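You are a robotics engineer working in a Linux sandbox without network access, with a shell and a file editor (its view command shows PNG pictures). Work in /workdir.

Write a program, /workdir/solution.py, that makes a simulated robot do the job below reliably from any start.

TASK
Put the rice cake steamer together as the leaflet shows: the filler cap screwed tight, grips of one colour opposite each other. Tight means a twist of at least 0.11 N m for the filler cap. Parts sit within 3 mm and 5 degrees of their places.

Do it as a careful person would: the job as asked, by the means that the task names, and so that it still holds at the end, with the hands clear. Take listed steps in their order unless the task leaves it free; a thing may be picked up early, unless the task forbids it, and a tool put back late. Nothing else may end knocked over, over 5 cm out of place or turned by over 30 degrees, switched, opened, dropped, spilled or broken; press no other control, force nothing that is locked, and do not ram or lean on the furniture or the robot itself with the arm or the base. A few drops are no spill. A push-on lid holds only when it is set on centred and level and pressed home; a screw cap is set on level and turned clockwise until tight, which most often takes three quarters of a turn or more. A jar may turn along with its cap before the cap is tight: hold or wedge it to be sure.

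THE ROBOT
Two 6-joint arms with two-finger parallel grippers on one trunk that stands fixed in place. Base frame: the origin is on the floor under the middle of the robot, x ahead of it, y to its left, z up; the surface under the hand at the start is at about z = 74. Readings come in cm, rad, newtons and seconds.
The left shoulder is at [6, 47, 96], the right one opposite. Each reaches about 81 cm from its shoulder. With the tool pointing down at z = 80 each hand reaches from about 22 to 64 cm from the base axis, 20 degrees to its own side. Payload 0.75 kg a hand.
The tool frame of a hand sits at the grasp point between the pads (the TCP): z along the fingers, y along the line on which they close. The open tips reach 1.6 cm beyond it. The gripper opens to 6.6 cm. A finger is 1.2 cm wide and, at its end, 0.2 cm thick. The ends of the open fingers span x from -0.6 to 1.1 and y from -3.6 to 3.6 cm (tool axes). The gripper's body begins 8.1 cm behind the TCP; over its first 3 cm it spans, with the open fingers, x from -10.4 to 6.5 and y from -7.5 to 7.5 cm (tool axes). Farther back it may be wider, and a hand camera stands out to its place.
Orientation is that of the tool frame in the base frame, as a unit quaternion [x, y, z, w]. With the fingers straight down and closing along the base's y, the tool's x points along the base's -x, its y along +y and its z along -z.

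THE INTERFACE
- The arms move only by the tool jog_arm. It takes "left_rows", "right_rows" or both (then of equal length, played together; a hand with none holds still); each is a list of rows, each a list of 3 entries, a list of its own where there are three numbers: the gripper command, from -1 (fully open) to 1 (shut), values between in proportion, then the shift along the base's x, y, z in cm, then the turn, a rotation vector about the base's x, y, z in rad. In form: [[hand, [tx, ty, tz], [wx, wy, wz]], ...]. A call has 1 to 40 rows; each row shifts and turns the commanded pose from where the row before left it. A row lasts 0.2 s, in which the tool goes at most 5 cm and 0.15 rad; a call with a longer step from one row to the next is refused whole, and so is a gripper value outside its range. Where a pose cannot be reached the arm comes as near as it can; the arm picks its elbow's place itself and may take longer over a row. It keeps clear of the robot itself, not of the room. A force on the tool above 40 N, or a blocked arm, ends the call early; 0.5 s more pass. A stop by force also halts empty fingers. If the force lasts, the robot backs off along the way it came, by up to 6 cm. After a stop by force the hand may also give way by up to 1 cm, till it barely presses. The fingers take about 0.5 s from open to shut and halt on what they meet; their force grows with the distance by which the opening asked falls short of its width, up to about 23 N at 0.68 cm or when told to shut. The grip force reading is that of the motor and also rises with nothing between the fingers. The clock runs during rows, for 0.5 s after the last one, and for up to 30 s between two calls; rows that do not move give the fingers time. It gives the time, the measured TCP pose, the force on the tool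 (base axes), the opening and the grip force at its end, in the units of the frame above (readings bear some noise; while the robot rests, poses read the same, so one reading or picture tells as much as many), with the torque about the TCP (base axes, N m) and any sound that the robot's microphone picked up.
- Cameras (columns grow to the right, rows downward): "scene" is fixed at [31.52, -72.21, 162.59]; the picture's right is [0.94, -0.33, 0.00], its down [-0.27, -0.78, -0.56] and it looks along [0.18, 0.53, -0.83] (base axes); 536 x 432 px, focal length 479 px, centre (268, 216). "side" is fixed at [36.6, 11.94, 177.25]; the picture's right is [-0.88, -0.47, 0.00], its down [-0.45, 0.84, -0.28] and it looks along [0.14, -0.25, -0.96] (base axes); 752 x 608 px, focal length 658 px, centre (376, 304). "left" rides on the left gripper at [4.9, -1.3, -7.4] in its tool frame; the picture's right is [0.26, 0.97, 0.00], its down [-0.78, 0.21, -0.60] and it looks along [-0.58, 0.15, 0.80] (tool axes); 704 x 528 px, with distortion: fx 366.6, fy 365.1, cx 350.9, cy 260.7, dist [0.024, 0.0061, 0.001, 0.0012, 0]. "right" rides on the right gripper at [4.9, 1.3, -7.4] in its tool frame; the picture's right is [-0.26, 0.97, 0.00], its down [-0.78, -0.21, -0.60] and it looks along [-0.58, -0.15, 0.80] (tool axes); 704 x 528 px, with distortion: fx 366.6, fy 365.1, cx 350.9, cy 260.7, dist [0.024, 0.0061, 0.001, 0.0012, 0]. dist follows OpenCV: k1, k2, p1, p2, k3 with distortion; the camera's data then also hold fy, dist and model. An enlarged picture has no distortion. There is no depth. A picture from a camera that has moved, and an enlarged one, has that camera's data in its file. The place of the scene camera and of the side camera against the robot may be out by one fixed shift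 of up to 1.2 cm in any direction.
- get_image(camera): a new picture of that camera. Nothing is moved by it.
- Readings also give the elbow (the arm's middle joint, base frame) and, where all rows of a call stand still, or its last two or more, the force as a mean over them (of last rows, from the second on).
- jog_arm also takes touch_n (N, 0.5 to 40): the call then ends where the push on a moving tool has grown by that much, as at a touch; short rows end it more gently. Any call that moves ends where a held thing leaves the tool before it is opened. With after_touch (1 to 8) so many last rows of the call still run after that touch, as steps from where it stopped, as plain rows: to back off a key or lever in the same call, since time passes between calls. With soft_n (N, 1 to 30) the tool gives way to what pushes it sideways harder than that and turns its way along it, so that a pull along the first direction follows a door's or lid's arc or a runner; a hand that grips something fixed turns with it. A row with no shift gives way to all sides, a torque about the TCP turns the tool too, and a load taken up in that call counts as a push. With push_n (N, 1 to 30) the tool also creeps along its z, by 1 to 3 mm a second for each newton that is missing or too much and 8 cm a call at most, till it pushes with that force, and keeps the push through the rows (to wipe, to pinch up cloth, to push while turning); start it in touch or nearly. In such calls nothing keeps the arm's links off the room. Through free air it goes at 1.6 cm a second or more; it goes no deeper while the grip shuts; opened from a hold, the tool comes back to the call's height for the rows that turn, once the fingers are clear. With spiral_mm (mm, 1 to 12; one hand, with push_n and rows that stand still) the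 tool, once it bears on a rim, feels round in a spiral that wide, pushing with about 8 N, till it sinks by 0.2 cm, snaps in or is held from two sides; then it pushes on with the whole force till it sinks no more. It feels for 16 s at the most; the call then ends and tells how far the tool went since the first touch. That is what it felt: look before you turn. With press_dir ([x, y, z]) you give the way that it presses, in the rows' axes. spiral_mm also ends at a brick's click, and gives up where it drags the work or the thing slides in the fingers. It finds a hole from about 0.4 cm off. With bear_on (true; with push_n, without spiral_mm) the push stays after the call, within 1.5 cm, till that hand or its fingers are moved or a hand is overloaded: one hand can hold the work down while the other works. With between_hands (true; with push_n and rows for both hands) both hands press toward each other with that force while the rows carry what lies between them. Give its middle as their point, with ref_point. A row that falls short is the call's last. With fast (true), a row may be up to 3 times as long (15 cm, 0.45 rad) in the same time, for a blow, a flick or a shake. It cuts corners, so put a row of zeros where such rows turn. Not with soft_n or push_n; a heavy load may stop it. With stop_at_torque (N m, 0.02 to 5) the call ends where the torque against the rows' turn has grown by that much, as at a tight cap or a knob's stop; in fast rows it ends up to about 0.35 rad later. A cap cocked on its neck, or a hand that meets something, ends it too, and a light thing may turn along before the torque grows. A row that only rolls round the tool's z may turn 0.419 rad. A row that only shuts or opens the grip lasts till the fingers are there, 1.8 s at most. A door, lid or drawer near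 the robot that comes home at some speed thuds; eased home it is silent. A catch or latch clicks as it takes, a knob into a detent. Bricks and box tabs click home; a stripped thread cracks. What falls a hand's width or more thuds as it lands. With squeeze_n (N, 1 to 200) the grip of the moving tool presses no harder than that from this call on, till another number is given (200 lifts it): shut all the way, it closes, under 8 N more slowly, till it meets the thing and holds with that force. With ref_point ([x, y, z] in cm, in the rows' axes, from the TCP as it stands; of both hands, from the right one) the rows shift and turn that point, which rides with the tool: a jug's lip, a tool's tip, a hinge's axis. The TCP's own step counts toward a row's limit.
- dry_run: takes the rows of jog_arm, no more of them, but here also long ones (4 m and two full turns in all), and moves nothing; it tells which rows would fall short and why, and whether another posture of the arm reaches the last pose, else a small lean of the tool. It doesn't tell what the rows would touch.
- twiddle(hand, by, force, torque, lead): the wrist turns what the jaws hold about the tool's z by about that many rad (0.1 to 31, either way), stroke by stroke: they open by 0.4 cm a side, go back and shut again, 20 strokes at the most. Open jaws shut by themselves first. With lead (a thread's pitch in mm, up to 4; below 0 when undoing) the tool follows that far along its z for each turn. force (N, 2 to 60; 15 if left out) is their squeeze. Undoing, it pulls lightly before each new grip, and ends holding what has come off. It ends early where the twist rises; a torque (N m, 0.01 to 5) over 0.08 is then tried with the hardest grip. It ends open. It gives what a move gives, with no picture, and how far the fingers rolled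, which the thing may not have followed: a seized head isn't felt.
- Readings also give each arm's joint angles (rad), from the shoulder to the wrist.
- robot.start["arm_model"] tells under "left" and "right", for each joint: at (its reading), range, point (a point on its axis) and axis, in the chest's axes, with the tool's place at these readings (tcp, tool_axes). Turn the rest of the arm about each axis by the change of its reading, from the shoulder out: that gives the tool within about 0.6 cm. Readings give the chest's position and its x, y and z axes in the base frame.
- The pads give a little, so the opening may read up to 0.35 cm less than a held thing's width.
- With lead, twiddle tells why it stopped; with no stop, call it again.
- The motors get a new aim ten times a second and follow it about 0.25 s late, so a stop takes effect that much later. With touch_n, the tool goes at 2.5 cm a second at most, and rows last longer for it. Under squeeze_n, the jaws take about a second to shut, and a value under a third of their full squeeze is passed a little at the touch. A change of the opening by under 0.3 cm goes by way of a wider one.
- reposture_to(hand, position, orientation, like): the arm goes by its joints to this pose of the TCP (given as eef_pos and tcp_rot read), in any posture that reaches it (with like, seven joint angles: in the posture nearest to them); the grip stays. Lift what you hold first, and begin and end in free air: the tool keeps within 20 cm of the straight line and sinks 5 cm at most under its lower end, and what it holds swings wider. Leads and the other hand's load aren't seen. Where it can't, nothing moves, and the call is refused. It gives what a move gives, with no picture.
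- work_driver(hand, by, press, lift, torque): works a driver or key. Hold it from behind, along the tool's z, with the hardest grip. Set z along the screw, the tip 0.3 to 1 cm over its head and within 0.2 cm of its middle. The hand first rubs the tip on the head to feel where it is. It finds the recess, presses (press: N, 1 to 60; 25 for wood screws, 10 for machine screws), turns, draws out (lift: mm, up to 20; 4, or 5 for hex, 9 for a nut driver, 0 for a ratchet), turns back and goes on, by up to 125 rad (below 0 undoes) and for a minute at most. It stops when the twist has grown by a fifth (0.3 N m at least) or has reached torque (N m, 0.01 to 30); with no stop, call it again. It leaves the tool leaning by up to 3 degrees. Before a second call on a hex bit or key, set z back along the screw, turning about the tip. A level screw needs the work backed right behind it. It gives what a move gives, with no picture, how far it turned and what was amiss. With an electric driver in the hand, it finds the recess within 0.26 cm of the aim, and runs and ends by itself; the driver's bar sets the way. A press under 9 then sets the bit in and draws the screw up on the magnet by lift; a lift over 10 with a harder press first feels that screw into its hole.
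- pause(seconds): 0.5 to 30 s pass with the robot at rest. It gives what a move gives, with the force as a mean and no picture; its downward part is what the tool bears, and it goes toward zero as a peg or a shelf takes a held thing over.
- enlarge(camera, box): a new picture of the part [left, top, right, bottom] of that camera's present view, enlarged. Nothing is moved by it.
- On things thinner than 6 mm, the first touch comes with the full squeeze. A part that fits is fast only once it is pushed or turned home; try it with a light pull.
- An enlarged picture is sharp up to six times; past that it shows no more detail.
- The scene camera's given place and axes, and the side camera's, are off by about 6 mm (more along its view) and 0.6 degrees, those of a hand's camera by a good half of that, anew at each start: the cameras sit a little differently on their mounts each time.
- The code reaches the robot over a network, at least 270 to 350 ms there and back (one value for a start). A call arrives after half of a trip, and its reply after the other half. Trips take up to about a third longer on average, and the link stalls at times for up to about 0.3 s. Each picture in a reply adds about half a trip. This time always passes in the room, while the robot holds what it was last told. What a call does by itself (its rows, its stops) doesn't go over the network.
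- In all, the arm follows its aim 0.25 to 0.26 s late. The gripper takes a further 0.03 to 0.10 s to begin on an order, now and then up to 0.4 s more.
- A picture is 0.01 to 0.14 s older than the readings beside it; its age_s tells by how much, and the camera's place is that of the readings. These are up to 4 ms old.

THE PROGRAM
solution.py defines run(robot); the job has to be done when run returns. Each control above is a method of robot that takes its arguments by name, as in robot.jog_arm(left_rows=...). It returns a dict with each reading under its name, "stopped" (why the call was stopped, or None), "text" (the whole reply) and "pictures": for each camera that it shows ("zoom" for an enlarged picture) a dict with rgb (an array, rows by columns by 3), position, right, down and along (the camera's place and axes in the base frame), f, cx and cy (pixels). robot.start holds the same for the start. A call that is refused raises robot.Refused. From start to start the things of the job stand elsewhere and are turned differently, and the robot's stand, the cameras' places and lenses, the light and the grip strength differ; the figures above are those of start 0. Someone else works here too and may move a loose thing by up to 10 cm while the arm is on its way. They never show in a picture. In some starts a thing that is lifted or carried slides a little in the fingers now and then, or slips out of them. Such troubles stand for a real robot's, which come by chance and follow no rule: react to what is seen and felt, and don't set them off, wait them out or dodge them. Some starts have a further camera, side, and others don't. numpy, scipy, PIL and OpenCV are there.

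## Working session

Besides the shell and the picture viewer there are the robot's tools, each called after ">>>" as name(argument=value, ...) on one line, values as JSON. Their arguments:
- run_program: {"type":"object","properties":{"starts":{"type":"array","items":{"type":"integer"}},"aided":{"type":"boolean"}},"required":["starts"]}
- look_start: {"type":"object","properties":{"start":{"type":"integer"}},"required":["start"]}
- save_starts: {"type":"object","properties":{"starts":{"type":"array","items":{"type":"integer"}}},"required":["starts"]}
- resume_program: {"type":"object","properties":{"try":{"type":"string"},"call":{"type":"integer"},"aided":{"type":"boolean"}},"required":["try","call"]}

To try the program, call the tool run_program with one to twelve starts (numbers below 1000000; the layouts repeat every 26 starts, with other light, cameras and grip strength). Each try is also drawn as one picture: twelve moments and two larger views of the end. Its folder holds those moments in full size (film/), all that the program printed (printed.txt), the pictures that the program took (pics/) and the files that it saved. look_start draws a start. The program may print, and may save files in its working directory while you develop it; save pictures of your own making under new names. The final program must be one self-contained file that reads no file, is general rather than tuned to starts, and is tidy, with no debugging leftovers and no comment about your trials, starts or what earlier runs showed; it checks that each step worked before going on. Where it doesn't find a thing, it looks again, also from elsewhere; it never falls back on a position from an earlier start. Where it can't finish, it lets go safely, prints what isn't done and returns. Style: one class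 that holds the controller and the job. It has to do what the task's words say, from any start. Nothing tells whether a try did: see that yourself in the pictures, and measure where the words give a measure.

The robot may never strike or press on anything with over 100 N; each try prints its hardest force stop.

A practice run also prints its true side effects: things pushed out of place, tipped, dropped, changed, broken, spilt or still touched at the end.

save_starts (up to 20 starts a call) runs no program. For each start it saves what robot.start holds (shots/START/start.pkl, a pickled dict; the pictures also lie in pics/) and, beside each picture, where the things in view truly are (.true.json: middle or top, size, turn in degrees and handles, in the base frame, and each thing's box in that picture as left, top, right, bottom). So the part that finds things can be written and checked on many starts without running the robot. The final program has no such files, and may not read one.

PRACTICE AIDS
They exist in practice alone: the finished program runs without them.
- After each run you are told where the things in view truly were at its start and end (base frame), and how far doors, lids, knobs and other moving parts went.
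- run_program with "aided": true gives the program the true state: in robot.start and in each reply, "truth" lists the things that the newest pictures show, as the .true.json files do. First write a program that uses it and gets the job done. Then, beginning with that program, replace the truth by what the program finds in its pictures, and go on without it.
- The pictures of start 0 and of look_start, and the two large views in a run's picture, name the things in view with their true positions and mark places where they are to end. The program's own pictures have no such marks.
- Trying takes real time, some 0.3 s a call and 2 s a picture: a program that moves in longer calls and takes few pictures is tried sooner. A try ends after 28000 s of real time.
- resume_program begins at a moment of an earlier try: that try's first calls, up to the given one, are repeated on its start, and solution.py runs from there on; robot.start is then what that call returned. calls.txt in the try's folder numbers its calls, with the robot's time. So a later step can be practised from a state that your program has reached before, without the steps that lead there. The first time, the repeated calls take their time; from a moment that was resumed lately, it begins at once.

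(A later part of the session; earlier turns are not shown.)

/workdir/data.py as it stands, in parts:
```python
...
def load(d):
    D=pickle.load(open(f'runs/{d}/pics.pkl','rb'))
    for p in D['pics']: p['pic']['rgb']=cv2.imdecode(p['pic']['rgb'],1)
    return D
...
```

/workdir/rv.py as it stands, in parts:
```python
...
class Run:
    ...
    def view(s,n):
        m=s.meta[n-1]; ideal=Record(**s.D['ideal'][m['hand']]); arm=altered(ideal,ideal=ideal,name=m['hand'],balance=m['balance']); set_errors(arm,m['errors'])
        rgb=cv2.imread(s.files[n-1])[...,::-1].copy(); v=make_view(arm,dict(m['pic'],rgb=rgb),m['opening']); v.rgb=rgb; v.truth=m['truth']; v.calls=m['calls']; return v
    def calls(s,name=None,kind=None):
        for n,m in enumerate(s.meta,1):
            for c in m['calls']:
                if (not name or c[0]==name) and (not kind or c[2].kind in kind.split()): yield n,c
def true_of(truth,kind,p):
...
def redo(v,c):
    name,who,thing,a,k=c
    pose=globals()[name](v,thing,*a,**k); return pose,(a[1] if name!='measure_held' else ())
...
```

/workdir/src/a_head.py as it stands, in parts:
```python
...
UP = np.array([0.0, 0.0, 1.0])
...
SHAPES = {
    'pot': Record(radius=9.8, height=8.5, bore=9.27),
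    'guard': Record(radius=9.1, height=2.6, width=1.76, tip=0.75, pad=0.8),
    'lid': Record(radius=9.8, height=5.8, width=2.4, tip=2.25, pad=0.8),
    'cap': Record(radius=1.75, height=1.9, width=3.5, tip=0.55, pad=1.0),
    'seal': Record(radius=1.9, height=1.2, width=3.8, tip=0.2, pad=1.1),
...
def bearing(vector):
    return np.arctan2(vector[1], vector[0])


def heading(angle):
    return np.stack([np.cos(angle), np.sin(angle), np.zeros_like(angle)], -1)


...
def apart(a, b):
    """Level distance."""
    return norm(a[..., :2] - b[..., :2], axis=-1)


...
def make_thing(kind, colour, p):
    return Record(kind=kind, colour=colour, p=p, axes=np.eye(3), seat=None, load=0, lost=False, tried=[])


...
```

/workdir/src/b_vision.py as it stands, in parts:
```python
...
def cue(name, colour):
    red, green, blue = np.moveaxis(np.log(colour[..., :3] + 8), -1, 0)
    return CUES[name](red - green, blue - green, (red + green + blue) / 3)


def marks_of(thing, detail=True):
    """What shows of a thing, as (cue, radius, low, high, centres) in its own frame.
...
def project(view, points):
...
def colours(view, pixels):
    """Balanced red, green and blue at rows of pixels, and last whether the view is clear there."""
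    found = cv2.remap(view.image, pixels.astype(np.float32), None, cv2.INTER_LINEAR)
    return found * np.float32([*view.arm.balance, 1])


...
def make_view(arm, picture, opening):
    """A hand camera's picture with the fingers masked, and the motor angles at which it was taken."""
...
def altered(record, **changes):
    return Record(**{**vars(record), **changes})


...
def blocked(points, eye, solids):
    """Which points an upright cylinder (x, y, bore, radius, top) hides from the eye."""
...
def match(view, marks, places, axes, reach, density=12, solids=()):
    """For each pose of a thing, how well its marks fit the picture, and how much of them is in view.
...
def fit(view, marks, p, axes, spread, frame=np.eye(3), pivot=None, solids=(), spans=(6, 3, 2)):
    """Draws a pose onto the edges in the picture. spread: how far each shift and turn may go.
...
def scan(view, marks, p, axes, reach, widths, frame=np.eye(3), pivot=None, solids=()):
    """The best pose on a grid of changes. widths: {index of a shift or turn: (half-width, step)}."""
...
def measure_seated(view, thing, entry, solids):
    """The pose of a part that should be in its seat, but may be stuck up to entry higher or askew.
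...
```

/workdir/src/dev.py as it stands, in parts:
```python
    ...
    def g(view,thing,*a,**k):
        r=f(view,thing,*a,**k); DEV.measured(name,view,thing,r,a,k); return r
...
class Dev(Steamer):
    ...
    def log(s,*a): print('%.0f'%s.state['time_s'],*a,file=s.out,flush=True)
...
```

```bash
cd /workdir; cat > g1.py <<'E'
exec(open('rv.py').read().split("if __name__")[0])
import os
def cases(kind):
    for d in sorted(os.listdir('runs')):
        if d[:3] in('018','020','021','023') and os.path.exists(f'runs/{d}/meta.pkl'):
            try: R=Run(d)
            except Exception as e: continue
            for n,c in R.calls('measure_seated',kind): yield d,n,c,R.view(n)
def variant(view,thing,entry,solids,side,up=.3,spans=(6,3,2)):
    marks=marks_of(thing)
    found = scan(view, marks, thing.p + entry / 2 * UP, np.eye(3), 0.2, {2: (entry / 2 + 0.3, 0.1)}, solids=solids)
    pose=fit(view, marks, found.p, found.axes, [side, side, up, 0,0, 0], solids=solids,spans=spans)
    return altered(pose,score=found.score,seen=found.seen,fz=found.p[2]-thing.p[2])
if __name__=='__main__':
  for d,n,c,v in cases('grip'):
    name,who,thing,a,k=c
    f,tilt=true_of(v.truth,'grip',thing.p)
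    out=[variant(v,thing,*a,s) for s in(.04,.15)]
    print(d,n,thing.colour[0],'bal',v.arm.balance,'true',f-thing.p,'scan %.2f seen %.2f dz %.2f'%(out[0].score,out[0].seen,out[0].fz),*['| %.2f %s'%(p.share,p.p-thing.p) for p in out])
E
python g1.py
```

```text
018_start101 166 p bal [0.81 0.99 1.25] true [0.16 0.11 0.02] scan 0.80 seen 0.87 dz 0.00 | 0.81 [ 0.01 -0.04  0.13] | 0.82 [-0.05 -0.1   0.23]
018_start101 179 g bal [0.81 0.99 1.25] true [0.32 0.18 0.02] scan 0.85 seen 0.83 dz -0.10 | 0.58 [ 0.12  0.02 -0.12] | 0.94 [0.18 0.17 0.17]
018_start101 193 g bal [0.81 0.99 1.25] true [0.13 0.05 0.02] scan 0.96 seen 0.83 dz -0.10 | 0.90 [-0.05 -0.06  0.11] | 0.92 [-0.14 -0.06  0.24]
018_start101 206 p bal [0.81 0.99 1.25] true [0.11 0.13 0.02] scan 0.86 seen 0.87 dz 0.30 | 0.82 [-0.06  0.03  0.04] | 0.84 [-0.2   0.03  0.23]
018_start102 163 g bal [0.84 0.98 1.23] true [-0.03 -0.    0.02] scan 0.76 seen 0.87 dz -0.30 | 0.76 [-0.01  0.03 -0.17] | 0.85 [0.01 0.16 0.05]
018_start102 176 p bal [0.84 0.98 1.23] true [ 0.05 -0.22  0.02] scan 0.79 seen 0.83 dz 1.00 | 0.82 [ 0.   -0.04  0.61] | 0.78 [-0.06 -0.18  0.9 ]
018_start102 189 p bal [0.84 0.98 1.23] true [-0.12 -0.01  0.02] scan 0.57 seen 0.87 dz -0.30 | 0.41 [-0.09  0.   -0.25] | 0.38 [-0.12 -0.1  -0.31]
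018_start102 190 p bal [0.84 0.98 1.23] true [-0.16 -0.14  0.02] scan 0.88 seen 0.83 dz 0.70 | 0.56 [-0.04  0.02  0.33] | 0.76 [-0.29 -0.07  0.84]
018_start102 203 g bal [0.84 0.98 1.23] true [-0.   -0.08  0.02] scan 0.89 seen 0.83 dz -0.30 | 0.89 [-0.03 -0.   -0.03] | 0.90 [-0.09 -0.01  0.05]
018_start103 170 g bal [0.85 0.98 1.2 ] true [0.07 0.28 0.02] scan 0.90 seen 0.83 dz 0.00 | 0.73 [ 0.05  0.03 -0.17] | 0.89 [0.17 0.13 0.11]
018_start103 178 p bal [0.85 0.98 1.2 ] true [-0.14  0.2   0.02] scan 0.84 seen 0.83 dz 0.90 | 0.54 [-0.05  0.02  0.56] | 0.77 [-0.24 -0.05  0.96]
018_start103 191 p bal [0.85 0.98 1.2 ] true [-0.05  0.17  0.02] scan 0.78 seen 0.83 dz -0.30 | 0.63 [-0.06 -0.05 -0.1 ] | 0.76 [-0.18 -0.01  0.15]
018_start103 204 g bal [0.85 0.98 1.2 ] true [-0.03  0.39  0.02] scan 0.96 seen 0.83 dz -0.20 | 0.63 [ 0.03  0.07 -0.18] | 0.92 [-0.1   0.22  0.08]
018_start104 163 p bal [0.89 0.98 1.14] true [0.01 0.3  0.02] scan 0.73 seen 0.83 dz 0.90 | 0.52 [-0.01 -0.04  0.5 ] | 0.76 [-0.1  -0.28  1.01]
018_start104 171 g bal [0.89 0.98 1.14] true [0.1  0.51 0.02] scan 0.88 seen 0.87 dz -0.20 | 0.82 [-0.08  0.05  0.17] | 0.81 [-0.08  0.09  0.22]
018_start104 225 g bal [0.89 0.98 1.14] true [0.   0.77 0.02] scan 0.82 seen 0.83 dz -0.30 | 0.53 [-0.01  0.05 -0.27] | 0.85 [-0.24  0.17  0.21]
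018_start105 162 p bal [0.86 0.98 1.19] true [-0.45  0.15  0.02] scan 0.88 seen 0.83 dz -0.30 | 0.61 [-0.01  0.02 -0.27] | 0.82 [-0.1  0.2  0. ]
018_start105 175 g bal [0.86 0.98 1.19] true [-0.15  0.01  0.02] scan 1.00 seen 0.83 dz -0.10 | 0.94 [ 0.01 -0.04  0.09] | 0.94 [-0.01 -0.05  0.12]
018_start105 188 g bal [0.86 0.98 1.19] true [-0.18  0.03  0.02] scan 0.93 seen 0.83 dz -0.30 | 0.90 [-0.03  0.02  0.04] | 0.89 [-0.09  0.07  0.15]
018_start105 201 p bal [0.86 0.98 1.19] true [-0.2  -0.02  0.02] scan 0.89 seen 0.83 dz 0.30 | 0.82 [-0.05  0.02  0.04] | 0.87 [-0.14  0.02  0.16]
018_start106 151 g bal [0.86 0.98 1.18] true [-0.05 -0.33  0.02] scan 0.87 seen 0.87 dz -0.30 | 0.89 [-0.   -0.02 -0.09] | 0.89 [-0.01 -0.1   0.02]
018_start106 159 p bal [0.86 0.98 1.18] true [-0.12 -0.31  0.02] scan 0.80 seen 0.83 dz 0.90 | 0.70 [-0.03 -0.    0.71] | 0.71 [-0.14  0.01  0.94]
018_start106 172 p bal [0.86 0.98 1.18] true [-0.03 -0.28  0.02] scan 0.81 seen 0.83 dz -0.30 | 0.77 [-0.02 -0.03  0.02] | 0.77 [-0.05 -0.07  0.09]
018_start106 185 g bal [0.86 0.98 1.18] true [-0.18 -0.36  0.02] scan 0.91 seen 0.83 dz -0.20 | 0.64 [-0.06  0.02 -0.3 ] | 0.84 [-0.24 -0.05  0.1 ]
018_start107 158 g bal [0.88 0.97 1.17] true [-0.08 -0.02  0.02] scan 0.92 seen 0.83 dz -0.30 | 0.92 [ 0.03 -0.05  0.03] | 0.87 [ 0.02 -0.12  0.15]
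018_start107 166 p bal [0.88 0.97 1.17] true [-0.03 -0.13  0.02] scan 0.73 seen 0.87 dz -0.30 | 0.55 [ 0.04 -0.05 -0.14] | 0.82 [ 0.01 -0.19  0.12]
018_start107 179 p bal [0.88 0.97 1.17] true [-0.1   0.01  0.02] scan 0.83 seen 0.83 dz 0.30 | 0.77 [-0.01  0.02  0.62] | 0.76 [-0.1   0.08  0.82]
018_start107 192 g bal [0.88 0.97 1.17] true [-0.07 -0.09  0.02] scan 0.95 seen 0.83 dz -0.10 | 0.92 [-0.04 -0.03  0.06] | 0.85 [-0.1  -0.    0.16]
018_start108 180 p bal [0.83 0.97 1.25] true [-0.24  0.05  0.02] scan 0.86 seen 0.83 dz 0.00 | 0.81 [-0.    0.03  0.06] | 0.79 [-0.06  0.15  0.23]
018_start108 193 g bal [0.83 0.97 1.25] true [-0.23  0.08  0.02] scan 0.83 seen 0.87 dz -0.20 | 0.90 [-0.04 -0.02  0.18] | 0.95 [-0.09 -0.08  0.32]
018_start108 206 g bal [0.83 0.97 1.25] true [-0.26 -0.    0.02] scan 0.92 seen 0.83 dz -0.30 | 0.85 [-0.05 -0.01  0.04] | 0.92 [-0.16 -0.02  0.23]
018_start108 220 p bal [0.83 0.97 1.25] true [-0.47 -0.    0.02] scan 0.76 seen 0.83 dz 0.60 | 0.44 [-0.03  0.01  0.41] | 0.73 [-0.29 -0.1   0.94]
018_start108 221 p bal [0.83 0.97 1.25] true [-0.37  0.04  0.02] scan 0.91 seen 0.83 dz -0.30 | 0.76 [-0.03 -0.04 -0.11] | 0.83 [-0.21 -0.03  0.14]
018_start109 164 g bal [0.89 0.99 1.13] true [0.21 0.24 0.02] scan 0.92 seen 0.83 dz -0.20 | 0.87 [ 0.09  0.05 -0.06] | 0.87 [0.08 0.13 0.04]
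018_start109 172 p bal [0.89 0.99 1.13] true [0.15 0.19 0.02] scan 0.87 seen 0.83 dz -0.30 | 0.84 [ 0.06 -0.01  0.05] | 0.81 [ 0.07 -0.05  0.12]
018_start109 185 p bal [0.89 0.99 1.13] true [-0.02  0.27  0.02] scan 0.75 seen 0.87 dz -0.30 | 0.58 [-0.04  0.05 -0.19] | 0.79 [-0.2   0.06  0.11]
018_start109 204 g bal [0.89 0.99 1.13] true [0.05 0.12 0.02] scan 0.94 seen 0.83 dz -0.20 | 0.97 [-0.06 -0.01  0.1 ] | 0.94 [-0.1   0.02  0.16]
018_start112 182 p bal [0.79 0.98 1.29] true [ 0.12 -0.    0.02] scan 0.75 seen 0.83 dz -0.30 | 0.51 [ 0.06  0.01 -0.25] | 0.81 [ 0.19 -0.16  0.11]
018_start112 195 g bal [0.79 0.98 1.29] true [-0.24 -0.09  0.02] scan 0.87 seen 0.83 dz -0.30 | 0.82 [-0.05 -0.04  0.04] | 0.92 [-0.14 -0.01  0.19]
018_start112 208 g bal [0.79 0.98 1.29] true [-0.29  0.02  0.02] scan 0.91 seen 0.83 dz -0.20 | 0.69 [-0.04 -0.02 -0.12] | 0.92 [-0.16 -0.12  0.16]
018_start112 221 p bal [0.79 0.98 1.29] true [-0.22 -0.06  0.02] scan 0.86 seen 0.83 dz -0.30 | 0.82 [-0.03 -0.05  0.08] | 0.77 [-0.12 -0.07  0.22]
020_start200 184 p bal [0.83 0.97 1.23] true [0.11 0.03 0.02] scan 0.78 seen 0.83 dz 1.00 | 0.72 [ 0.1  -0.01  0.87] | 0.74 [ 0.12 -0.08  1.03]
020_start200 197 g bal [0.83 0.97 1.23] true [-0.34  0.07  0.02] scan 0.78 seen 0.83 dz -0.30 | 0.65 [-0.04  0.01 -0.26] | 0.87 [-0.22  0.08  0.11]
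020_start200 210 g bal [0.83 0.97 1.23] true [-0.05 -0.12  0.02] scan 0.90 seen 0.83 dz -0.30 | 0.90 [-0.   -0.08  0.07] | 0.87 [-0.05 -0.12  0.17]
020_start200 223 p bal [0.83 0.97 1.23] true [-0.33  0.12  0.02] scan 0.79 seen 0.83 dz 0.60 | 0.56 [-0.03  0.01  0.29] | 0.71 [-0.24  0.18  0.81]
020_start201 164 p bal [0.87 0.98 1.17] true [0.03 0.02 0.02] scan 0.78 seen 0.87 dz 0.40 | 0.73 [-0.02 -0.01  0.7 ] | 0.74 [-0.05 -0.09  0.87]
020_start201 177 g bal [0.87 0.98 1.17] true [ 0.11 -0.02  0.02] scan 0.89 seen 0.83 dz -0.30 | 0.85 [-0.01  0.02  0.06] | 0.85 [-0.02  0.06  0.11]
020_start201 190 g bal [0.87 0.98 1.17] true [ 0.02 -0.02  0.02] scan 0.84 seen 0.87 dz -0.30 | 0.85 [-0.03 -0.04 -0.12] | 0.89 [-0.09 -0.17  0.14]
020_start201 203 p bal [0.87 0.98 1.17] true [-0.03  0.14  0.02] scan 0.73 seen 0.83 dz 0.60 | 0.53 [-0.03  0.08  0.5 ] | 0.71 [-0.18  0.1   0.79]
020_start202 166 g bal [0.85 0.97 1.21] true [-0.03 -0.02  0.02] scan 0.77 seen 0.87 dz 0.00 | 0.73 [ 0.    0.05 -0.21] | 0.84 [0.05 0.26 0.2 ]
020_start202 179 p bal [0.85 0.97 1.21] true [ 0.   -0.27  0.02] scan 0.65 seen 0.87 dz 0.50 | 0.54 [-0.06 -0.05  0.55] | 0.74 [-0.02 -0.22  0.89]
020_start202 192 p bal [0.85 0.97 1.21] true [ 0.01 -0.29  0.02] scan 0.80 seen 0.83 dz 0.90 | 0.61 [-0.03 -0.04  0.57] | 0.76 [-0.2  -0.1   0.92]
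020_start202 205 g bal [0.85 0.97 1.21] true [ 0.17 -0.16  0.02] scan 0.88 seen 0.83 dz -0.20 | 0.92 [-0.01  0.02  0.16] | 0.89 [-0.05  0.03  0.21]
020_start203 175 p bal [0.84 0.98 1.21] true [-0.12  0.1   0.02] scan 0.55 seen 0.83 dz 0.90 | 0.45 [-0.02  0.03  0.79] | 0.42 [-0.01  0.05  0.84]
020_start203 176 p bal [0.84 0.98 1.21] true [-0.17  0.1   0.02] scan 0.73 seen 0.87 dz -0.30 | 0.68 [-0.07 -0.   -0.04] | 0.67 [-0.09  0.05  0.03]
020_start203 189 g bal [0.84 0.98 1.21] true [-0.15 -0.05  0.02] scan 0.83 seen 0.83 dz -0.30 | 0.63 [-0.03 -0.02 -0.22] | 0.84 [-0.18 -0.15  0.15]
020_start203 202 g bal [0.84 0.98 1.21] true [-0.22  0.19  0.02] scan 0.91 seen 0.83 dz -0.20 | 0.59 [-0.02  0.07 -0.19] | 0.85 [-0.23  0.12  0.09]
020_start203 215 p bal [0.84 0.98 1.21] true [-0.18  0.21  0.02] scan 0.77 seen 0.83 dz 0.70 | 0.52 [-0.03  0.02  0.45] | 0.73 [-0.24  0.06  0.87]
020_start204 166 p bal [0.85 0.98 1.2 ] true [ 0.11 -0.02  0.02] scan 0.82 seen 0.83 dz 0.80 | 0.50 [0.01 0.04 0.51] | 0.74 [-0.05  0.25  0.94]
020_start204 167 p bal [0.85 0.98 1.2 ] true [ 0.06 -0.1   0.02] scan 0.85 seen 0.83 dz -0.10 | 0.81 [-0.06  0.06  0.06] | 0.79 [-0.11  0.03  0.1 ]
020_start204 180 g bal [0.85 0.98 1.2 ] true [ 0.12 -0.29  0.02] scan 0.91 seen 0.83 dz -0.30 | 0.79 [ 0.02 -0.05 -0.04] | 0.89 [-0.02 -0.18  0.19]
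020_start204 193 g bal [0.85 0.98 1.2 ] true [ 0.04 -0.15  0.02] scan 0.86 seen 0.87 dz -0.30 | 0.89 [-0.06  0.04 -0.03] | 0.90 [-0.14  0.04  0.11]
020_start204 206 p bal [0.85 0.98 1.2 ] true [-0.13 -0.14  0.02] scan 0.81 seen 0.83 dz -0.20 | 0.58 [-0.05 -0.04 -0.13] | 0.77 [-0.18  0.03  0.04]
020_start205 166 p bal [0.79 0.98 1.28] true [ 0.16 -0.04  0.02] scan 0.73 seen 0.83 dz 0.20 | 0.53 [ 0.02 -0.02  0.47] | 0.74 [ 0.01 -0.16  0.74]
020_start205 179 g bal [0.79 0.98 1.28] true [0.2  0.2  0.02] scan 0.78 seen 0.83 dz -0.10 | 0.55 [-0.03  0.07 -0.12] | 0.87 [0.1  0.23 0.2 ]
020_start205 192 g bal [0.79 0.98 1.28] true [0.07 0.12 0.02] scan 0.80 seen 0.83 dz -0.20 | 0.68 [-0.07 -0.03  0.02] | 0.89 [-0.2   0.04  0.28]
020_start205 205 p bal [0.79 0.98 1.28] true [0.21 0.14 0.02] scan 0.82 seen 0.87 dz 0.50 | 0.77 [-0.02  0.02  0.84] | 0.77 [-0.09  0.02  0.98]
020_start206 168 p bal [0.86 0.95 1.22] true [0.15 0.   0.02] scan 0.90 seen 0.83 dz -0.30 | 0.92 [ 0.02 -0.03  0.14] | 0.94 [ 0.02 -0.03  0.15]
020_start206 181 g bal [0.86 0.95 1.22] true [ 0.17 -0.    0.02] scan 0.86 seen 0.83 dz -0.30 | 0.97 [0.03 0.09 0.05] | 0.93 [-0.01  0.16  0.18]
020_start206 194 g bal [0.86 0.95 1.22] true [ 0.13 -0.21  0.02] scan 0.84 seen 0.87 dz 0.00 | 0.92 [ 0.03 -0.06 -0.1 ] | 0.95 [ 0.1  -0.21  0.2 ]
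020_start206 207 p bal [0.86 0.95 1.22] true [-0.07  0.05  0.02] scan 0.80 seen 0.83 dz 0.10 | 0.42 [-0.    0.02  0.03] | 0.84 [-0.17  0.14  0.14]
020_start206 208 p bal [0.86 0.95 1.22] true [-0.03  0.07  0.02] scan 0.84 seen 0.83 dz -0.30 | 0.76 [-0.02  0.02 -0.18] | 0.81 [-0.11  0.17  0.06]
020_start207 171 g bal [0.87 0.99 1.16] true [-0.2   0.2   0.02] scan 0.73 seen 0.83 dz 0.80 | 0.61 [0.01 0.04 0.52] | 0.75 [0.14 0.14 0.83]
020_start207 179 p bal [0.87 0.99 1.16] true [-0.29  0.34  0.02] scan 0.69 seen 0.83 dz 1.00 | 0.74 [-0.06  0.06  0.79] | 0.74 [-0.14  0.04  0.95]
020_start207 192 p bal [0.87 0.99 1.16] true [-0.42  0.26  0.02] scan 0.72 seen 0.83 dz 0.90 | 0.52 [-0.04 -0.01  0.53] | 0.66 [-0.2   0.07  0.88]
020_start207 210 g bal [0.87 0.99 1.16] true [-0.3   0.3   0.02] scan 0.83 seen 0.83 dz 1.00 | 0.77 [-0.04 -0.01  0.78] | 0.76 [-0.15 -0.06  1.03]
020_start209 164 p bal [0.83 0.98 1.23] true [-0.51 -0.01  0.02] scan 0.93 seen 0.83 dz -0.20 | 0.87 [-0.05  0.    0.04] | 0.87 [-0.1   0.08  0.13]
020_start209 177 g bal [0.83 0.98 1.23] true [-0.41  0.    0.02] scan 0.87 seen 0.83 dz -0.30 | 0.90 [ 0.04 -0.07  0.07] | 0.90 [ 0.01 -0.15  0.2 ]
020_start209 190 g bal [0.83 0.98 1.23] true [-0.07  0.03  0.02] scan 0.91 seen 0.83 dz -0.30 | 0.89 [-0.01  0.03  0.16] | 0.87 [-0.04  0.05  0.22]
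020_start209 203 p bal [0.83 0.98 1.23] true [-0.23 -0.    0.02] scan 0.81 seen 0.83 dz -0.30 | 0.74 [-0.04 -0.07  0.02] | 0.85 [-0.16 -0.07  0.19]
020_start210 152 g bal [0.79 0.97 1.3 ] true [-0.1  -0.3   0.02] scan 0.92 seen 0.83 dz -0.10 | 0.87 [ 0.05 -0.02  0.  ] | 0.82 [ 0.05 -0.07  0.06]
020_start210 160 p bal [0.79 0.97 1.3 ] true [-0.18 -0.29  0.02] scan 0.71 seen 0.87 dz 1.00 | 0.52 [-0.03  0.01  0.63] | 0.56 [-0.1   0.13  0.88]
020_start210 173 p bal [0.79 0.97 1.3 ] true [-0.11 -0.51  0.02] scan 0.73 seen 0.83 dz 0.80 | 0.55 [ 0.02 -0.03  0.49] | 0.76 [ 0.   -0.24  0.9 ]
020_start210 186 g bal [0.79 0.97 1.3 ] true [-0.14 -0.39  0.02] scan 0.90 seen 0.83 dz 0.20 | 0.90 [-0.05 -0.04 -0.07] | 0.94 [-0.11 -0.14  0.15]
020_start211 170 p bal [0.88 0.97 1.17] true [-0.07  0.17  0.02] scan 0.75 seen 0.83 dz 1.00 | 0.71 [-0.04  0.04  0.68] | 0.73 [-0.03  0.15  0.92]
020_start211 178 g bal [0.88 0.97 1.17] true [-0.03 -0.06  0.02] scan 0.92 seen 0.83 dz -0.30 | 0.82 [-0.01 -0.05 -0.13] | 0.92 [-0.05 -0.18  0.11]
020_start211 191 g bal [0.88 0.97 1.17] true [-0.15  0.1   0.02] scan 0.85 seen 0.87 dz -0.30 | 0.65 [-0.04  0.01 -0.22] | 0.87 [-0.22  0.06  0.12]
020_start211 204 p bal [0.88 0.97 1.17] true [-0.01 -0.05  0.02] scan 0.74 seen 0.87 dz -0.30 | 0.76 [-0.   -0.06 -0.08] | 0.84 [-0.1  -0.15  0.09]
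023_start525 148 p bal [0.76 0.97 1.35] true [ 0.12 -0.01  0.02] scan 0.68 seen 0.83 dz 0.80 | 0.58 [0.1  0.   0.56] | 0.56 [ 0.13 -0.08  0.74]
023_start525 161 g bal [0.76 0.97 1.35] true [-0.03  0.11  0.02] scan 0.80 seen 0.83 dz -0.30 | 0.66 [-0.02  0.03 -0.06] | 0.76 [-0.01  0.16  0.17]
023_start525 174 g bal [0.76 0.97 1.35] true [-0.23  0.01  0.02] scan 0.75 seen 0.87 dz -0.30 | 0.55 [-0.03 -0.03 -0.28] | 0.92 [-0.24 -0.08  0.15]
023_start525 187 p bal [0.76 0.97 1.35] true [-0.26  0.08  0.02] scan 0.77 seen 0.83 dz 0.70 | 0.61 [-0.04  0.03  0.37] | 0.77 [-0.29  0.01  0.85]
023_start526 159 p bal [0.87 0.98 1.16] true [0.22 0.02 0.02] scan 0.73 seen 0.87 dz -0.20 | 0.66 [ 0.08  0.02 -0.04] | 0.76 [ 0.15 -0.06  0.16]
023_start526 172 g bal [0.87 0.98 1.16] true [0.02 0.12 0.02] scan 0.81 seen 0.83 dz -0.30 | 0.63 [-0.03  0.03 -0.09] | 0.87 [-0.13  0.15  0.18]
023_start526 185 g bal [0.87 0.98 1.16] true [0.04 0.02 0.02] scan 0.89 seen 0.83 dz -0.30 | 0.53 [-0.06 -0.01 -0.23] | 0.85 [-0.17 -0.17  0.17]
023_start526 198 p bal [0.87 0.98 1.16] true [-0.03  0.07  0.02] scan 0.73 seen 0.87 dz 0.70 | 0.54 [-0.04  0.01  0.42] | 0.75 [-0.28  0.    0.93]
```

```bash
cd /workdir; cat > g2.py <<'E'
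exec(open('g1.py').read().split("if __name__")[0])
import json
def measure_band(view, thing, entry, solids):
    shape, step = SHAPES[thing.kind], 0.1
    heights = np.arange(-1, entry + shape.height + 1, step)
    side = heading(bearing(view.eye - thing.p) + np.linspace(-0.5, 0.5, 7))
    points = thing.p + shape.radius * side + heights[:, None, None] * UP
    found = colours(view, project(view, points))
    clear = (found[..., 3] > 0.99) & ~blocked(points, view.eye, solids)
    coloured, window = clear * cue(thing.colour, found), np.ones(round(shape.height / step))
    best = np.convolve((2 * coloured - clear).mean(1), window, 'valid').argmax()
    return heights[best], coloured[best:best+len(window)].mean(), clear[best:best+len(window)].mean()
out=[]
for d,n,c,v in cases('grip'):
    name,who,thing,a,k=c
    r=measure_band(v,thing,*a); o=measure_band(v,altered(thing,colour='green' if thing.colour=='purple' else 'purple'),*a)
    out.append(r+o)
    if r[1]<.7 or not -.35<r[0]<.7 or o[1]>.1: print(d,n,thing.colour,np.round(r+o,2))
print(np.percentile(out,[0,2,10,50,90,98,100],axis=0))
R=Run('023_start525'); v0=R.view(148)
for n in(641,643,645,651,653,655):
    J=json.load(open(f'runs/022_start525/pics/{n}_right.json')); rgb=cv2.imread(f'runs/022_start525/pics/{n}_right.png')[...,::-1].copy()
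    v=make_view(v0.arm,dict(J,rgb=rgb),6.6); g=make_thing('grip','purple',np.array([59.6,-36.6,84.03])); g.seat=True
    S=[(x,y,-9,1.4,96.1) for x,y in((58.5,-44.7),(51.5,-35.6),(50.4,-43.6),(59.7,-36.6))]
    p=measure_seated(v,g,12,S); print(n,np.round(measure_band(v,g,12,S),2),'old',round(p.share,2),p.p-g.p,p.sits)
E
python g2.py
```

```text
Traceback (most recent call last):
  File "/workdir/g2.py", line 1, in <module>
    exec(open('g1.py').read().split("if __name__")[0])
    ~~~~^^^^^^^^^^^^^^^^^^^^^^^^^^^^^^^^^^^^^^^^^^^^^^
  File "<string>", line 1
    exec(open('rv.py').read().split("
                                    ^
SyntaxError: unterminated string literal (detected at line 1)
```

```bash
cd /workdir; cat > g3.py <<'E'
import re,glob,collections,numpy as np,sys
D=collections.defaultdict(list)
for pat in sys.argv[1:]:
  for f in glob.glob(f'runs/{pat}_*/log.txt'):
    for l in open(f):
        m=re.match(r'\d+\s+#(\d+) (\w+) (\S+) (\w+) .* err \((\S+) (\S+) (\S+)\).* sh (\S+) n (\d+)(?: sc (\S+) seen (\S+))?',l)
        if m: D[m[2],m[3],m[4]].append((float(m[8]),float(m[10] or 'nan'),float(m[11] or 'nan'),f.split('/')[1]+'#'+m[1]))
for k in sorted(D):
    x=np.array([r[:3] for r in D[k]]); P=[0,2,10,50]
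    print('%-32s n %3d sh'%(' '.join(k),len(x)),np.percentile(x[:,0],P).round(2),'sc',np.percentile(x[:,1],P).round(2),'seen',np.percentile(x[:,2],P).round(2),[r[3] for r in sorted(D[k])[:3] if r[0]<.56])
E
python g3.py 020 023
```

```text
held enter cap                   n  14 sh [0.64 0.65 0.67 0.79] sc [nan nan nan nan] seen [nan nan nan nan] []
held enter grip                  n 104 sh [0.69 0.73 0.75 0.85] sc [nan nan nan nan] seen [nan nan nan nan] []
held enter guard                 n  45 sh [0.9  0.9  0.91 0.94] sc [nan nan nan nan] seen [nan nan nan nan] []
held enter lid                   n  42 sh [0.72 0.72 0.73 0.84] sc [nan nan nan nan] seen [nan nan nan nan] []
held enter seal                  n 112 sh [0.56 0.57 0.64 0.82] sc [nan nan nan nan] seen [nan nan nan nan] []
held enter tube                  n 106 sh [0.49 0.58 0.66 0.74] sc [nan nan nan nan] seen [nan nan nan nan] ['020_start204#134']
held pick cap                    n  17 sh [0.74 0.75 0.77 0.79] sc [nan nan nan nan] seen [nan nan nan nan] []
held pick grip                   n  98 sh [0.67 0.68 0.76 0.85] sc [nan nan nan nan] seen [nan nan nan nan] []
held pick guard                  n  19 sh [0.89 0.89 0.9  0.93] sc [nan nan nan nan] seen [nan nan nan nan] []
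held pick lid                    n  29 sh [0.52 0.53 0.57 0.74] sc [nan nan nan nan] seen [nan nan nan nan] ['020_start200#59', '020_start205#68', '020_start209#63']
held pick seal                   n  83 sh [0.75 0.82 0.96 1.  ] sc [nan nan nan nan] seen [nan nan nan nan] []
held pick tube                   n  52 sh [0.68 0.71 0.74 0.8 ] sc [nan nan nan nan] seen [nan nan nan nan] []
held put_down cap                n   3 sh [0.77 0.77 0.77 0.79] sc [nan nan nan nan] seen [nan nan nan nan] []
held put_down grip               n  46 sh [0.69 0.74 0.75 0.86] sc [nan nan nan nan] seen [nan nan nan nan] []
held put_down guard              n   4 sh [0.9  0.9  0.91 0.93] sc [nan nan nan nan] seen [nan nan nan nan] []
held put_down lid                n  15 sh [0.47 0.51 0.63 0.75] sc [nan nan nan nan] seen [nan nan nan nan] ['020_start200#60']
held put_down seal               n  28 sh [0.82 0.88 0.98 1.  ] sc [nan nan nan nan] seen [nan nan nan nan] []
held sight_guide cap             n  14 sh [0.74 0.74 0.74 0.79] sc [nan nan nan nan] seen [nan nan nan nan] []
held sight_guide grip            n  52 sh [0.73 0.74 0.76 0.85] sc [nan nan nan nan] seen [nan nan nan nan] []
held sight_guide seal            n  57 sh [0.74 0.76 0.82 0.96] sc [nan nan nan nan] seen [nan nan nan nan] []
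held sight_guide tube            n  54 sh [0.55 0.56 0.69 0.78] sc [nan nan nan nan] seen [nan nan nan nan] ['020_start209#128']
seated inspect cap               n  14 sh [0.79 0.82 0.9  0.92] sc [nan nan nan nan] seen [nan nan nan nan] []
seated inspect grip              n  55 sh [0.42 0.45 0.52 0.68] sc [nan nan nan nan] seen [nan nan nan nan] ['020_start206#207', '020_start203#175', '020_start204#166']
seated inspect guard             n  15 sh [0.18 0.38 0.9  0.91] sc [0.51 0.52 0.54 0.57] seen [0.78 0.79 0.8  0.84] ['020_start207#50']
seated inspect lid               n  14 sh [0.62 0.63 0.66 0.82] sc [0.52 0.53 0.55 0.76] seen [0.83 0.83 0.84 0.85] []
seated inspect seal              n  56 sh [0.24 0.89 0.97 1.  ] sc [nan nan nan nan] seen [nan nan nan nan] ['020_start208#110']
seated inspect tube              n  52 sh [0.59 0.64 0.66 0.78] sc [nan nan nan nan] seen [nan nan nan nan] []
see confirm cap                  n  79 sh [0.82 0.89 0.92 0.97] sc [0.97 0.99 1.   1.  ] seen [1. 1. 1. 1.] []
see confirm grip                 n 200 sh [0.   0.53 0.72 0.86] sc [0.02 0.77 0.88 0.97] seen [0.39 0.8  0.87 1.  ] ['020_start204#169', '020_start207#194', '020_start210#162']
see confirm guard                n  40 sh [0.04 0.61 0.87 0.94] sc [0.16 0.5  0.7  0.94] seen [0.59 0.6  0.61 0.67] ['020_start205#39']
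see confirm lid                  n  60 sh [0.45 0.57 0.67 0.8 ] sc [0.57 0.58 0.65 0.74] seen [0.22 0.49 0.64 0.71] ['020_start207#73']
see confirm pot                  n  31 sh [0.61 0.64 0.72 0.9 ] sc [0.59 0.65 0.79 0.89] seen [0.55 0.55 0.55 0.59] []
see confirm seal                 n 191 sh [0.   0.25 0.59 0.82] sc [0.01 0.59 0.66 0.76] seen [0.83 0.96 1.   1.  ] ['020_start200#98', '020_start202#55', '020_start202#99']
see confirm tube                 n 104 sh [0.73 0.74 0.78 0.87] sc [0.6  0.61 0.68 0.8 ] seen [0.69 0.78 0.84 1.  ] []
see drag pot                     n  66 sh [0.6  0.8  0.87 0.94] sc [0.64 0.7  0.76 0.86] seen [0.77 0.79 0.8  0.84] []
see inspect lid                  n 192 sh [0.39 0.55 0.68 0.84] sc [0.49 0.57 0.69 0.88] seen [0.26 0.32 0.47 0.7 ] ['020_start208#110', '020_start208#110', '020_start208#111']
see inspect pot                  n  15 sh [0.63 0.66 0.74 0.83] sc [0.66 0.66 0.69 0.82] seen [0.67 0.67 0.68 0.71] []
see put_down cap                 n   3 sh [0.9  0.9  0.9  0.92] sc [1. 1. 1. 1.] seen [1. 1. 1. 1.] []
see put_down grip                n  46 sh [0.73 0.73 0.75 0.9 ] sc [0.79 0.81 0.88 0.98] seen [0.54 0.66 0.87 1.  ] []
see put_down guard               n   4 sh [0.64 0.65 0.7  0.86] sc [0.81 0.82 0.84 0.9 ] seen [0.67 0.67 0.68 0.72] []
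see put_down lid                 n  15 sh [0.66 0.67 0.69 0.87] sc [0.25 0.36 0.66 0.76] seen [0.17 0.17 0.18 0.53] []
see put_down seal                n  27 sh [0.57 0.59 0.64 0.85] sc [0.72 0.73 0.75 0.82] seen [1. 1. 1. 1.] []
see recognise grip               n  13 sh [0.09 0.09 0.11 0.24] sc [0.18 0.18 0.2  0.37] seen [1. 1. 1. 1.] ['020_start207#195', '020_start207#197', '020_start207#197']
see recognise guard              n  12 sh [0.06 0.06 0.08 1.  ] sc [0.   0.06 0.26 0.96] seen [0.28 0.34 0.56 0.88] ['020_start211#47', '020_start211#46', '020_start205#41']
see recognise lid                n  31 sh [0.09 0.11 0.15 0.9 ] sc [0.12 0.15 0.26 0.85] seen [0.49 0.5  0.66 0.91] ['020_start201#66', '020_start200#64', '020_start209#67']
see recognise seal               n 180 sh [0.   0.   0.   0.16] sc [0.04 0.06 0.16 0.32] seen [0.09 0.31 0.37 1.  ] ['020_start208#130', '020_start208#136', '020_start208#140']
see sight_guide neck             n  14 sh [1. 1. 1. 1.] sc [0.97 0.97 0.98 1.  ] seen [1. 1. 1. 1.] []
see sight_guide nozzle           n 113 sh [0.39 0.57 1.   1.  ] sc [0.91 0.94 0.97 1.  ] seen [0.57 0.89 1.   1.  ] ['020_start206#123', '020_start206#123']
see sight_guide tube             n  52 sh [0.55 0.57 0.6  0.76] sc [0.6  0.6  0.63 0.8 ] seen [0.54 0.58 0.64 0.93] ['020_start206#177']
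```

```bash
cd /workdir; sed -i "1s/.*/exec(open('g1.py').read().split('def variant')[0])/" g2.py; python g2.py; grep -h "see confirm seal" runs/0{20,23}_*/log.txt | awk '{for(i=1;i<=NF;i++) if($i=="sh" && $(i+1)<0.6) print}' | cut -c1-200
```

```text
020_start200 184 purple [ 0.8   0.84  1.   13.    0.    0.55]
[[-0.1   0.76  1.   13.    0.    0.14]
 [-0.1   0.82  1.   13.    0.    0.15]
 [-0.    0.84  1.   13.    0.    0.23]
 [ 0.2   0.89  1.   13.    0.    0.4 ]
 [ 0.5   0.94  1.   13.    0.    0.52]
 [ 0.7   0.95  1.   13.    0.    0.55]
 [ 0.8   0.96  1.   13.    0.01  0.63]]
641 [0.8  0.81 1.  ] old 0.44 [ 0.03 -0.01  0.63] True
643 [0.3  0.86 1.  ] old 0.48 [ 0.03  0.01 -0.01] True
645 [0.4  0.83 1.  ] old 0.48 [0.06 0.   0.75] True
651 [0.7 0.8 1. ] old 0.41 [ 0.02 -0.02  0.66] True
653 [0.3  0.86 1.  ] old 0.48 [ 0.03  0.02 -0.02] True
655 [0.4  0.82 1.  ] old 0.44 [0.06 0.01 0.74] True
839   #98 see confirm seal (33.99 3.25 74.00) chg (-0.75 -0.75 0.00) err (-1.41 -5.75 0.00) lean 0.0/0.0 sh 0.00 n 0 sc 0.01 seen 1.00
351   #55 see confirm seal (51.30 -30.15 74.00) chg (3.00 -1.00 0.00) err (5.20 -8.15 0.00) lean 0.0/0.0 sh 0.00 n 0 sc 0.14 seen 0.83
770   #99 see confirm seal (45.38 -21.48 74.00) chg (-0.60 0.30 0.00) err (4.18 -5.88 0.00) lean 0.0/0.0 sh 0.00 n 0 sc 0.19 seen 1.00
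896   #107 see confirm seal (38.61 0.69 74.00) chg (-0.02 0.01 0.00) err (-0.09 0.29 0.00) lean 0.0/0.0 sh 0.58 n 38 sc 0.88 seen 1.00
970   #114 see confirm seal (38.57 11.95 74.00) chg (0.02 0.05 0.00) err (-0.03 0.25 0.00) lean 0.0/0.0 sh 0.56 n 34 sc 0.76 seen 0.96
973   #115 see confirm seal (38.58 12.00 74.00) chg (0.01 0.05 0.00) err (-0.02 0.30 0.00) lean 0.0/0.0 sh 0.48 n 29 sc 0.86 seen 1.00
936   #112 see confirm seal (43.66 9.66 74.00) chg (-0.06 -0.04 0.00) err (-0.34 -0.24 0.00) lean 0.0/0.0 sh 0.57 n 36 sc 0.62 seen 1.00
939   #113 see confirm seal (43.03 9.40 74.00) chg (-0.63 -0.26 0.00) err (-0.97 -0.50 0.00) lean 0.0/0.0 sh 0.34 n 21 sc 0.73 seen 1.00
972   #118 see confirm seal (42.95 9.54 74.00) chg (-0.71 -0.12 0.00) err (-1.05 -0.36 0.00) lean 0.0/0.0 sh 0.26 n 16 sc 0.75 seen 1.00
1006   #123 see confirm seal (43.02 9.37 74.00) chg (-0.64 -0.29 0.00) err (-0.98 -0.53 0.00) lean 0.0/0.0 sh 0.33 n 20 sc 0.73 seen 1.00
1040   #128 see confirm seal (43.11 9.25 74.00) chg (-0.55 -0.41 0.00) err (-0.89 -0.65 0.00) lean 0.0/0.0 sh 0.28 n 17 sc 0.74 seen 1.00
1074   #133 see confirm seal (43.09 9.27 74.00) chg (-0.58 -0.35 0.00) err (-0.91 -0.63 0.00) lean 0.0/0.0 sh 0.33 n 20 sc 0.74 seen 1.00
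1105   #137 see confirm seal (43.65 9.66 74.00) chg (-0.10 0.00 0.00) err (-0.35 -0.24 0.00) lean 0.0/0.0 sh 0.59 n 37 sc 0.62 seen 1.00
1108   #138 see confirm seal (42.97 9.54 74.00) chg (-0.68 -0.12 0.00) err (-1.03 -0.36 0.00) lean 0.0/0.0 sh 0.26 n 16 sc 0.74 seen 1.00
1142   #143 see confirm seal (42.97 9.42 74.00) chg (-0.68 -0.24 0.00) err (-1.03 -0.48 0.00) lean 0.0/0.0 sh 0.31 n 19 sc 0.75 seen 1.00
1176   #148 see confirm seal (43.00 9.43 74.00) chg (-0.65 -0.22 0.00) err (-1.00 -0.47 0.00) lean 0.0/0.0 sh 0.23 n 14 sc 0.73 seen 1.00
1210   #153 see confirm seal (43.01 9.34 74.00) chg (-0.65 -0.29 0.00) err (-0.99 -0.56 0.00) lean 0.0/0.0 sh 0.34 n 21 sc 0.74 seen 1.00
668   #89 see confirm seal (41.79 -66.23 74.00) chg (0.03 -0.01 0.00) err (0.19 -0.23 0.00) lean 0.0/0.0 sh 0.55 n 36 sc 0.87 seen 1.00
852   #106 see confirm seal (64.95 -19.19 74.00) chg (-0.62 0.08 0.00) err (-0.75 0.01 0.00) lean 0.0/0.0 sh 0.36 n 22 sc 0.77 seen 1.00
835   #102 see confirm seal (33.11 6.45 74.00) chg (0.04 0.04 0.00) err (-0.19 -0.05 0.00) lean 0.0/0.0 sh 0.52 n 34 sc 0.87 seen 1.00
```

```bash
cd /workdir; cat > g4.py <<'E'
exec(open('rv.py').read().split("if __name__")[0])
import os,collections
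from multiprocessing import Pool
def job(d):
    R=Run(d); out=[]
    for n,m in enumerate(R.meta,1):
        cs=[c for c in m['calls'] if c[1] not in('recognise',)]
        if not cs: continue
        v=R.view(n)
        for c in cs:
            thing=c[2]
            if c[0]=='measure_held': c=(c[0],c[1],thing,c[3],c[4])
            pose,S=redo(v,c); f,tilt=true_of(v.truth,thing.kind,pose.p)
            ref=thing.p if c[0]!='measure_held' else pose.p
            f0,_=true_of(v.truth,thing.kind,ref)
            out.append((d,n,c[0],c[1],thing.kind,pose.share,getattr(pose,'score',np.nan),getattr(pose,'seen',np.nan),apart(pose.p,f),apart(ref,f0),getattr(pose,'sits',None)))
    return out
if __name__=='__main__':
    ds=[d for d in sorted(os.listdir('runs')) if d[:3] in sys.argv[1:] and os.path.exists(f'runs/{d}/meta.pkl')]
    with Pool(2) as P: rows=sum(P.map(job,ds,1),[])
    pickle.dump(rows,open('tmp/reg.pkl','wb'))
    D=collections.defaultdict(list)
    for r in rows:
        if r[9]<1.0: D[r[2],r[3],r[4]].append(r)
    for k in sorted(D):
        x=np.array([r[5:9] for r in D[k]]); P=[0,2,10,50]
        print('%-36s n %3d sh'%(' '.join(k),len(x)),np.percentile(x[:,0],P).round(2),'sc',np.percentile(x[:,1],[0,2]).round(2),'seen',np.percentile(x[:,2],[0,2]).round(2),'err %.2f'%x[:,3].max(),[f'{r[0]}#{r[1]}' for r in sorted(D[k],key=lambda r:r[5])[:4] if r[5]<.56])
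E
OMP_NUM_THREADS=1 OPENBLAS_NUM_THREADS=1 timeout 570 python g4.py 018 020 023
```

```text
measure confirm cap                  n 145 sh [0.56 0.81 0.9  0.97] sc [0.96 1.  ] seen [0.77 0.97] err 0.64 []
measure confirm grip                 n 373 sh [0.53 0.69 0.75 0.88] sc [0.76 0.84] seen [0.39 0.76] err 0.55 ['020_start210#161']
measure confirm guard                n  71 sh [0.64 0.75 0.87 0.95] sc [0.59 0.59] seen [0.42 0.58] err 0.60 []
measure confirm lid                  n 108 sh [0.45 0.56 0.66 0.8 ] sc [0.45 0.57] seen [0.22 0.5 ] err 0.48 ['020_start207#73', '018_start106#58', '020_start202#73']
measure confirm pot                  n  54 sh [0.61 0.66 0.72 0.89] sc [0.55 0.6 ] seen [0.55 0.55] err 0.80 []
measure confirm seal                 n 317 sh [0.51 0.53 0.64 0.83] sc [0.5  0.62] seen [0.87 0.97] err 0.56 ['020_start204#115', '020_start208#118', '020_start208#123', '020_start208#138']
measure confirm tube                 n 184 sh [0.61 0.73 0.78 0.87] sc [0.55 0.61] seen [0.69 0.78] err 0.53 []
measure drag pot                     n  92 sh [0.77 0.8  0.87 0.94] sc [0.69 0.7 ] seen [0.77 0.78] err 0.61 []
measure inspect lid                  n 335 sh [0.39 0.52 0.65 0.83] sc [0.48 0.56] seen [0.26 0.31] err 0.82 ['020_start208#110', '020_start208#110', '020_start208#111', '018_start104#94']
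measure inspect pot                  n  26 sh [0.61 0.62 0.73 0.88] sc [0.66 0.66] seen [0.67 0.67] err 0.59 []
measure put_down cap                 n   7 sh [0.77 0.78 0.85 0.95] sc [1. 1.] seen [1. 1.] err 0.36 []
measure put_down grip                n  94 sh [0.73 0.73 0.77 0.9 ] sc [0.74 0.81] seen [0.54 0.65] err 0.56 []
measure put_down guard               n   8 sh [0.64 0.65 0.7  0.85] sc [0.81 0.83] seen [0.56 0.57] err 0.60 []
measure put_down lid                 n  27 sh [0.61 0.64 0.7  0.88] sc [0.25 0.41] seen [0.17 0.17] err 0.42 []
measure put_down seal                n  51 sh [0.57 0.59 0.64 0.85] sc [0.69 0.71] seen [1. 1.] err 0.33 []
measure sight_guide neck             n  25 sh [1. 1. 1. 1.] sc [0.87 0.9 ] seen [1. 1.] err 0.49 []
measure sight_guide nozzle           n 196 sh [0.39 0.9  1.   1.  ] sc [0.69 0.94] seen [0.57 0.99] err 0.68 ['018_start104#90']
measure sight_guide tube             n 151 sh [0.52 0.53 0.56 0.69] sc [0.58 0.59] seen [0.62 0.69] err 0.65 ['018_start104#245', '018_start104#245', '018_start104#254', '018_start104#254']
measure_held enter cap               n  25 sh [0.62 0.63 0.67 0.77] sc [nan nan] seen [nan nan] err 0.70 []
measure_held enter grip              n 182 sh [0.69 0.73 0.75 0.85] sc [nan nan] seen [nan nan] err 0.57 []
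measure_held enter guard             n  78 sh [0.9  0.9  0.91 0.95] sc [nan nan] seen [nan nan] err 0.55 []
measure_held enter lid               n  75 sh [0.51 0.57 0.73 0.84] sc [nan nan] seen [nan nan] err 0.67 ['018_start111#65']
measure_held enter seal              n 192 sh [0.5  0.57 0.64 0.83] sc [nan nan] seen [nan nan] err 0.61 ['018_start101#94']
measure_held enter tube              n 190 sh [0.49 0.6  0.66 0.75] sc [nan nan] seen [nan nan] err 0.58 ['020_start204#134', '018_start105#128']
measure_held pick cap                n  33 sh [0.74 0.74 0.74 0.79] sc [nan nan] seen [nan nan] err 0.43 []
measure_held pick grip               n 185 sh [0.67 0.69 0.76 0.85] sc [nan nan] seen [nan nan] err 0.49 []
measure_held pick guard              n  35 sh [0.59 0.78 0.89 0.94] sc [nan nan] seen [nan nan] err 0.61 []
measure_held pick lid                n  52 sh [0.25 0.37 0.56 0.74] sc [nan nan] seen [nan nan] err 0.89 ['018_start111#58', '018_start105#63', '020_start200#59', '020_start205#68']
measure_held pick seal               n 147 sh [0.75 0.83 0.96 1.  ] sc [nan nan] seen [nan nan] err 0.59 []
measure_held pick tube               n  92 sh [0.66 0.68 0.73 0.8 ] sc [nan nan] seen [nan nan] err 0.54 []
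measure_held put_down cap            n   9 sh [0.72 0.72 0.72 0.79] sc [nan nan] seen [nan nan] err 0.27 []
measure_held put_down grip           n  94 sh [0.69 0.74 0.76 0.86] sc [nan nan] seen [nan nan] err 0.53 []
measure_held put_down guard          n   8 sh [0.65 0.68 0.82 0.93] sc [nan nan] seen [nan nan] err 0.62 []
measure_held put_down lid            n  27 sh [0.47 0.54 0.62 0.76] sc [nan nan] seen [nan nan] err 0.37 ['020_start200#60']
measure_held put_down seal           n  52 sh [0.82 0.83 0.98 1.  ] sc [nan nan] seen [nan nan] err 0.39 []
measure_held sight_guide cap         n  27 sh [0.74 0.74 0.74 0.79] sc [nan nan] seen [nan nan] err 0.61 []
measure_held sight_guide grip        n 121 sh [0.69 0.73 0.75 0.83] sc [nan nan] seen [nan nan] err 0.63 []
measure_held sight_guide seal        n  97 sh [0.71 0.76 0.82 0.96] sc [nan nan] seen [nan nan] err 0.57 []
measure_held sight_guide tube        n  96 sh [0.55 0.56 0.68 0.78] sc [nan nan] seen [nan nan] err 0.49 ['020_start209#128', '020_start200#143']
measure_seated inspect cap           n  24 sh [0.72 0.75 0.82 0.92] sc [nan nan] seen [nan nan] err 0.65 []
measure_seated inspect grip          n  96 sh [0.41 0.43 0.52 0.73] sc [nan nan] seen [nan nan] err 0.72 ['018_start102#189', '020_start206#207', '018_start108#220', '020_start203#175']
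measure_seated inspect guard         n  26 sh [0.82 0.86 0.9  0.91] sc [0.51 0.51] seen [0.78 0.78] err 0.49 []
measure_seated inspect lid           n  25 sh [0.62 0.63 0.72 0.83] sc [0.52 0.53] seen [0.82 0.83] err 0.62 []
measure_seated inspect seal          n  97 sh [0.24 0.94 0.97 1.  ] sc [nan nan] seen [nan nan] err 0.72 ['020_start208#110']
measure_seated inspect tube          n  92 sh [0.58 0.61 0.68 0.77] sc [nan nan] seen [nan nan] err 0.70 []
```

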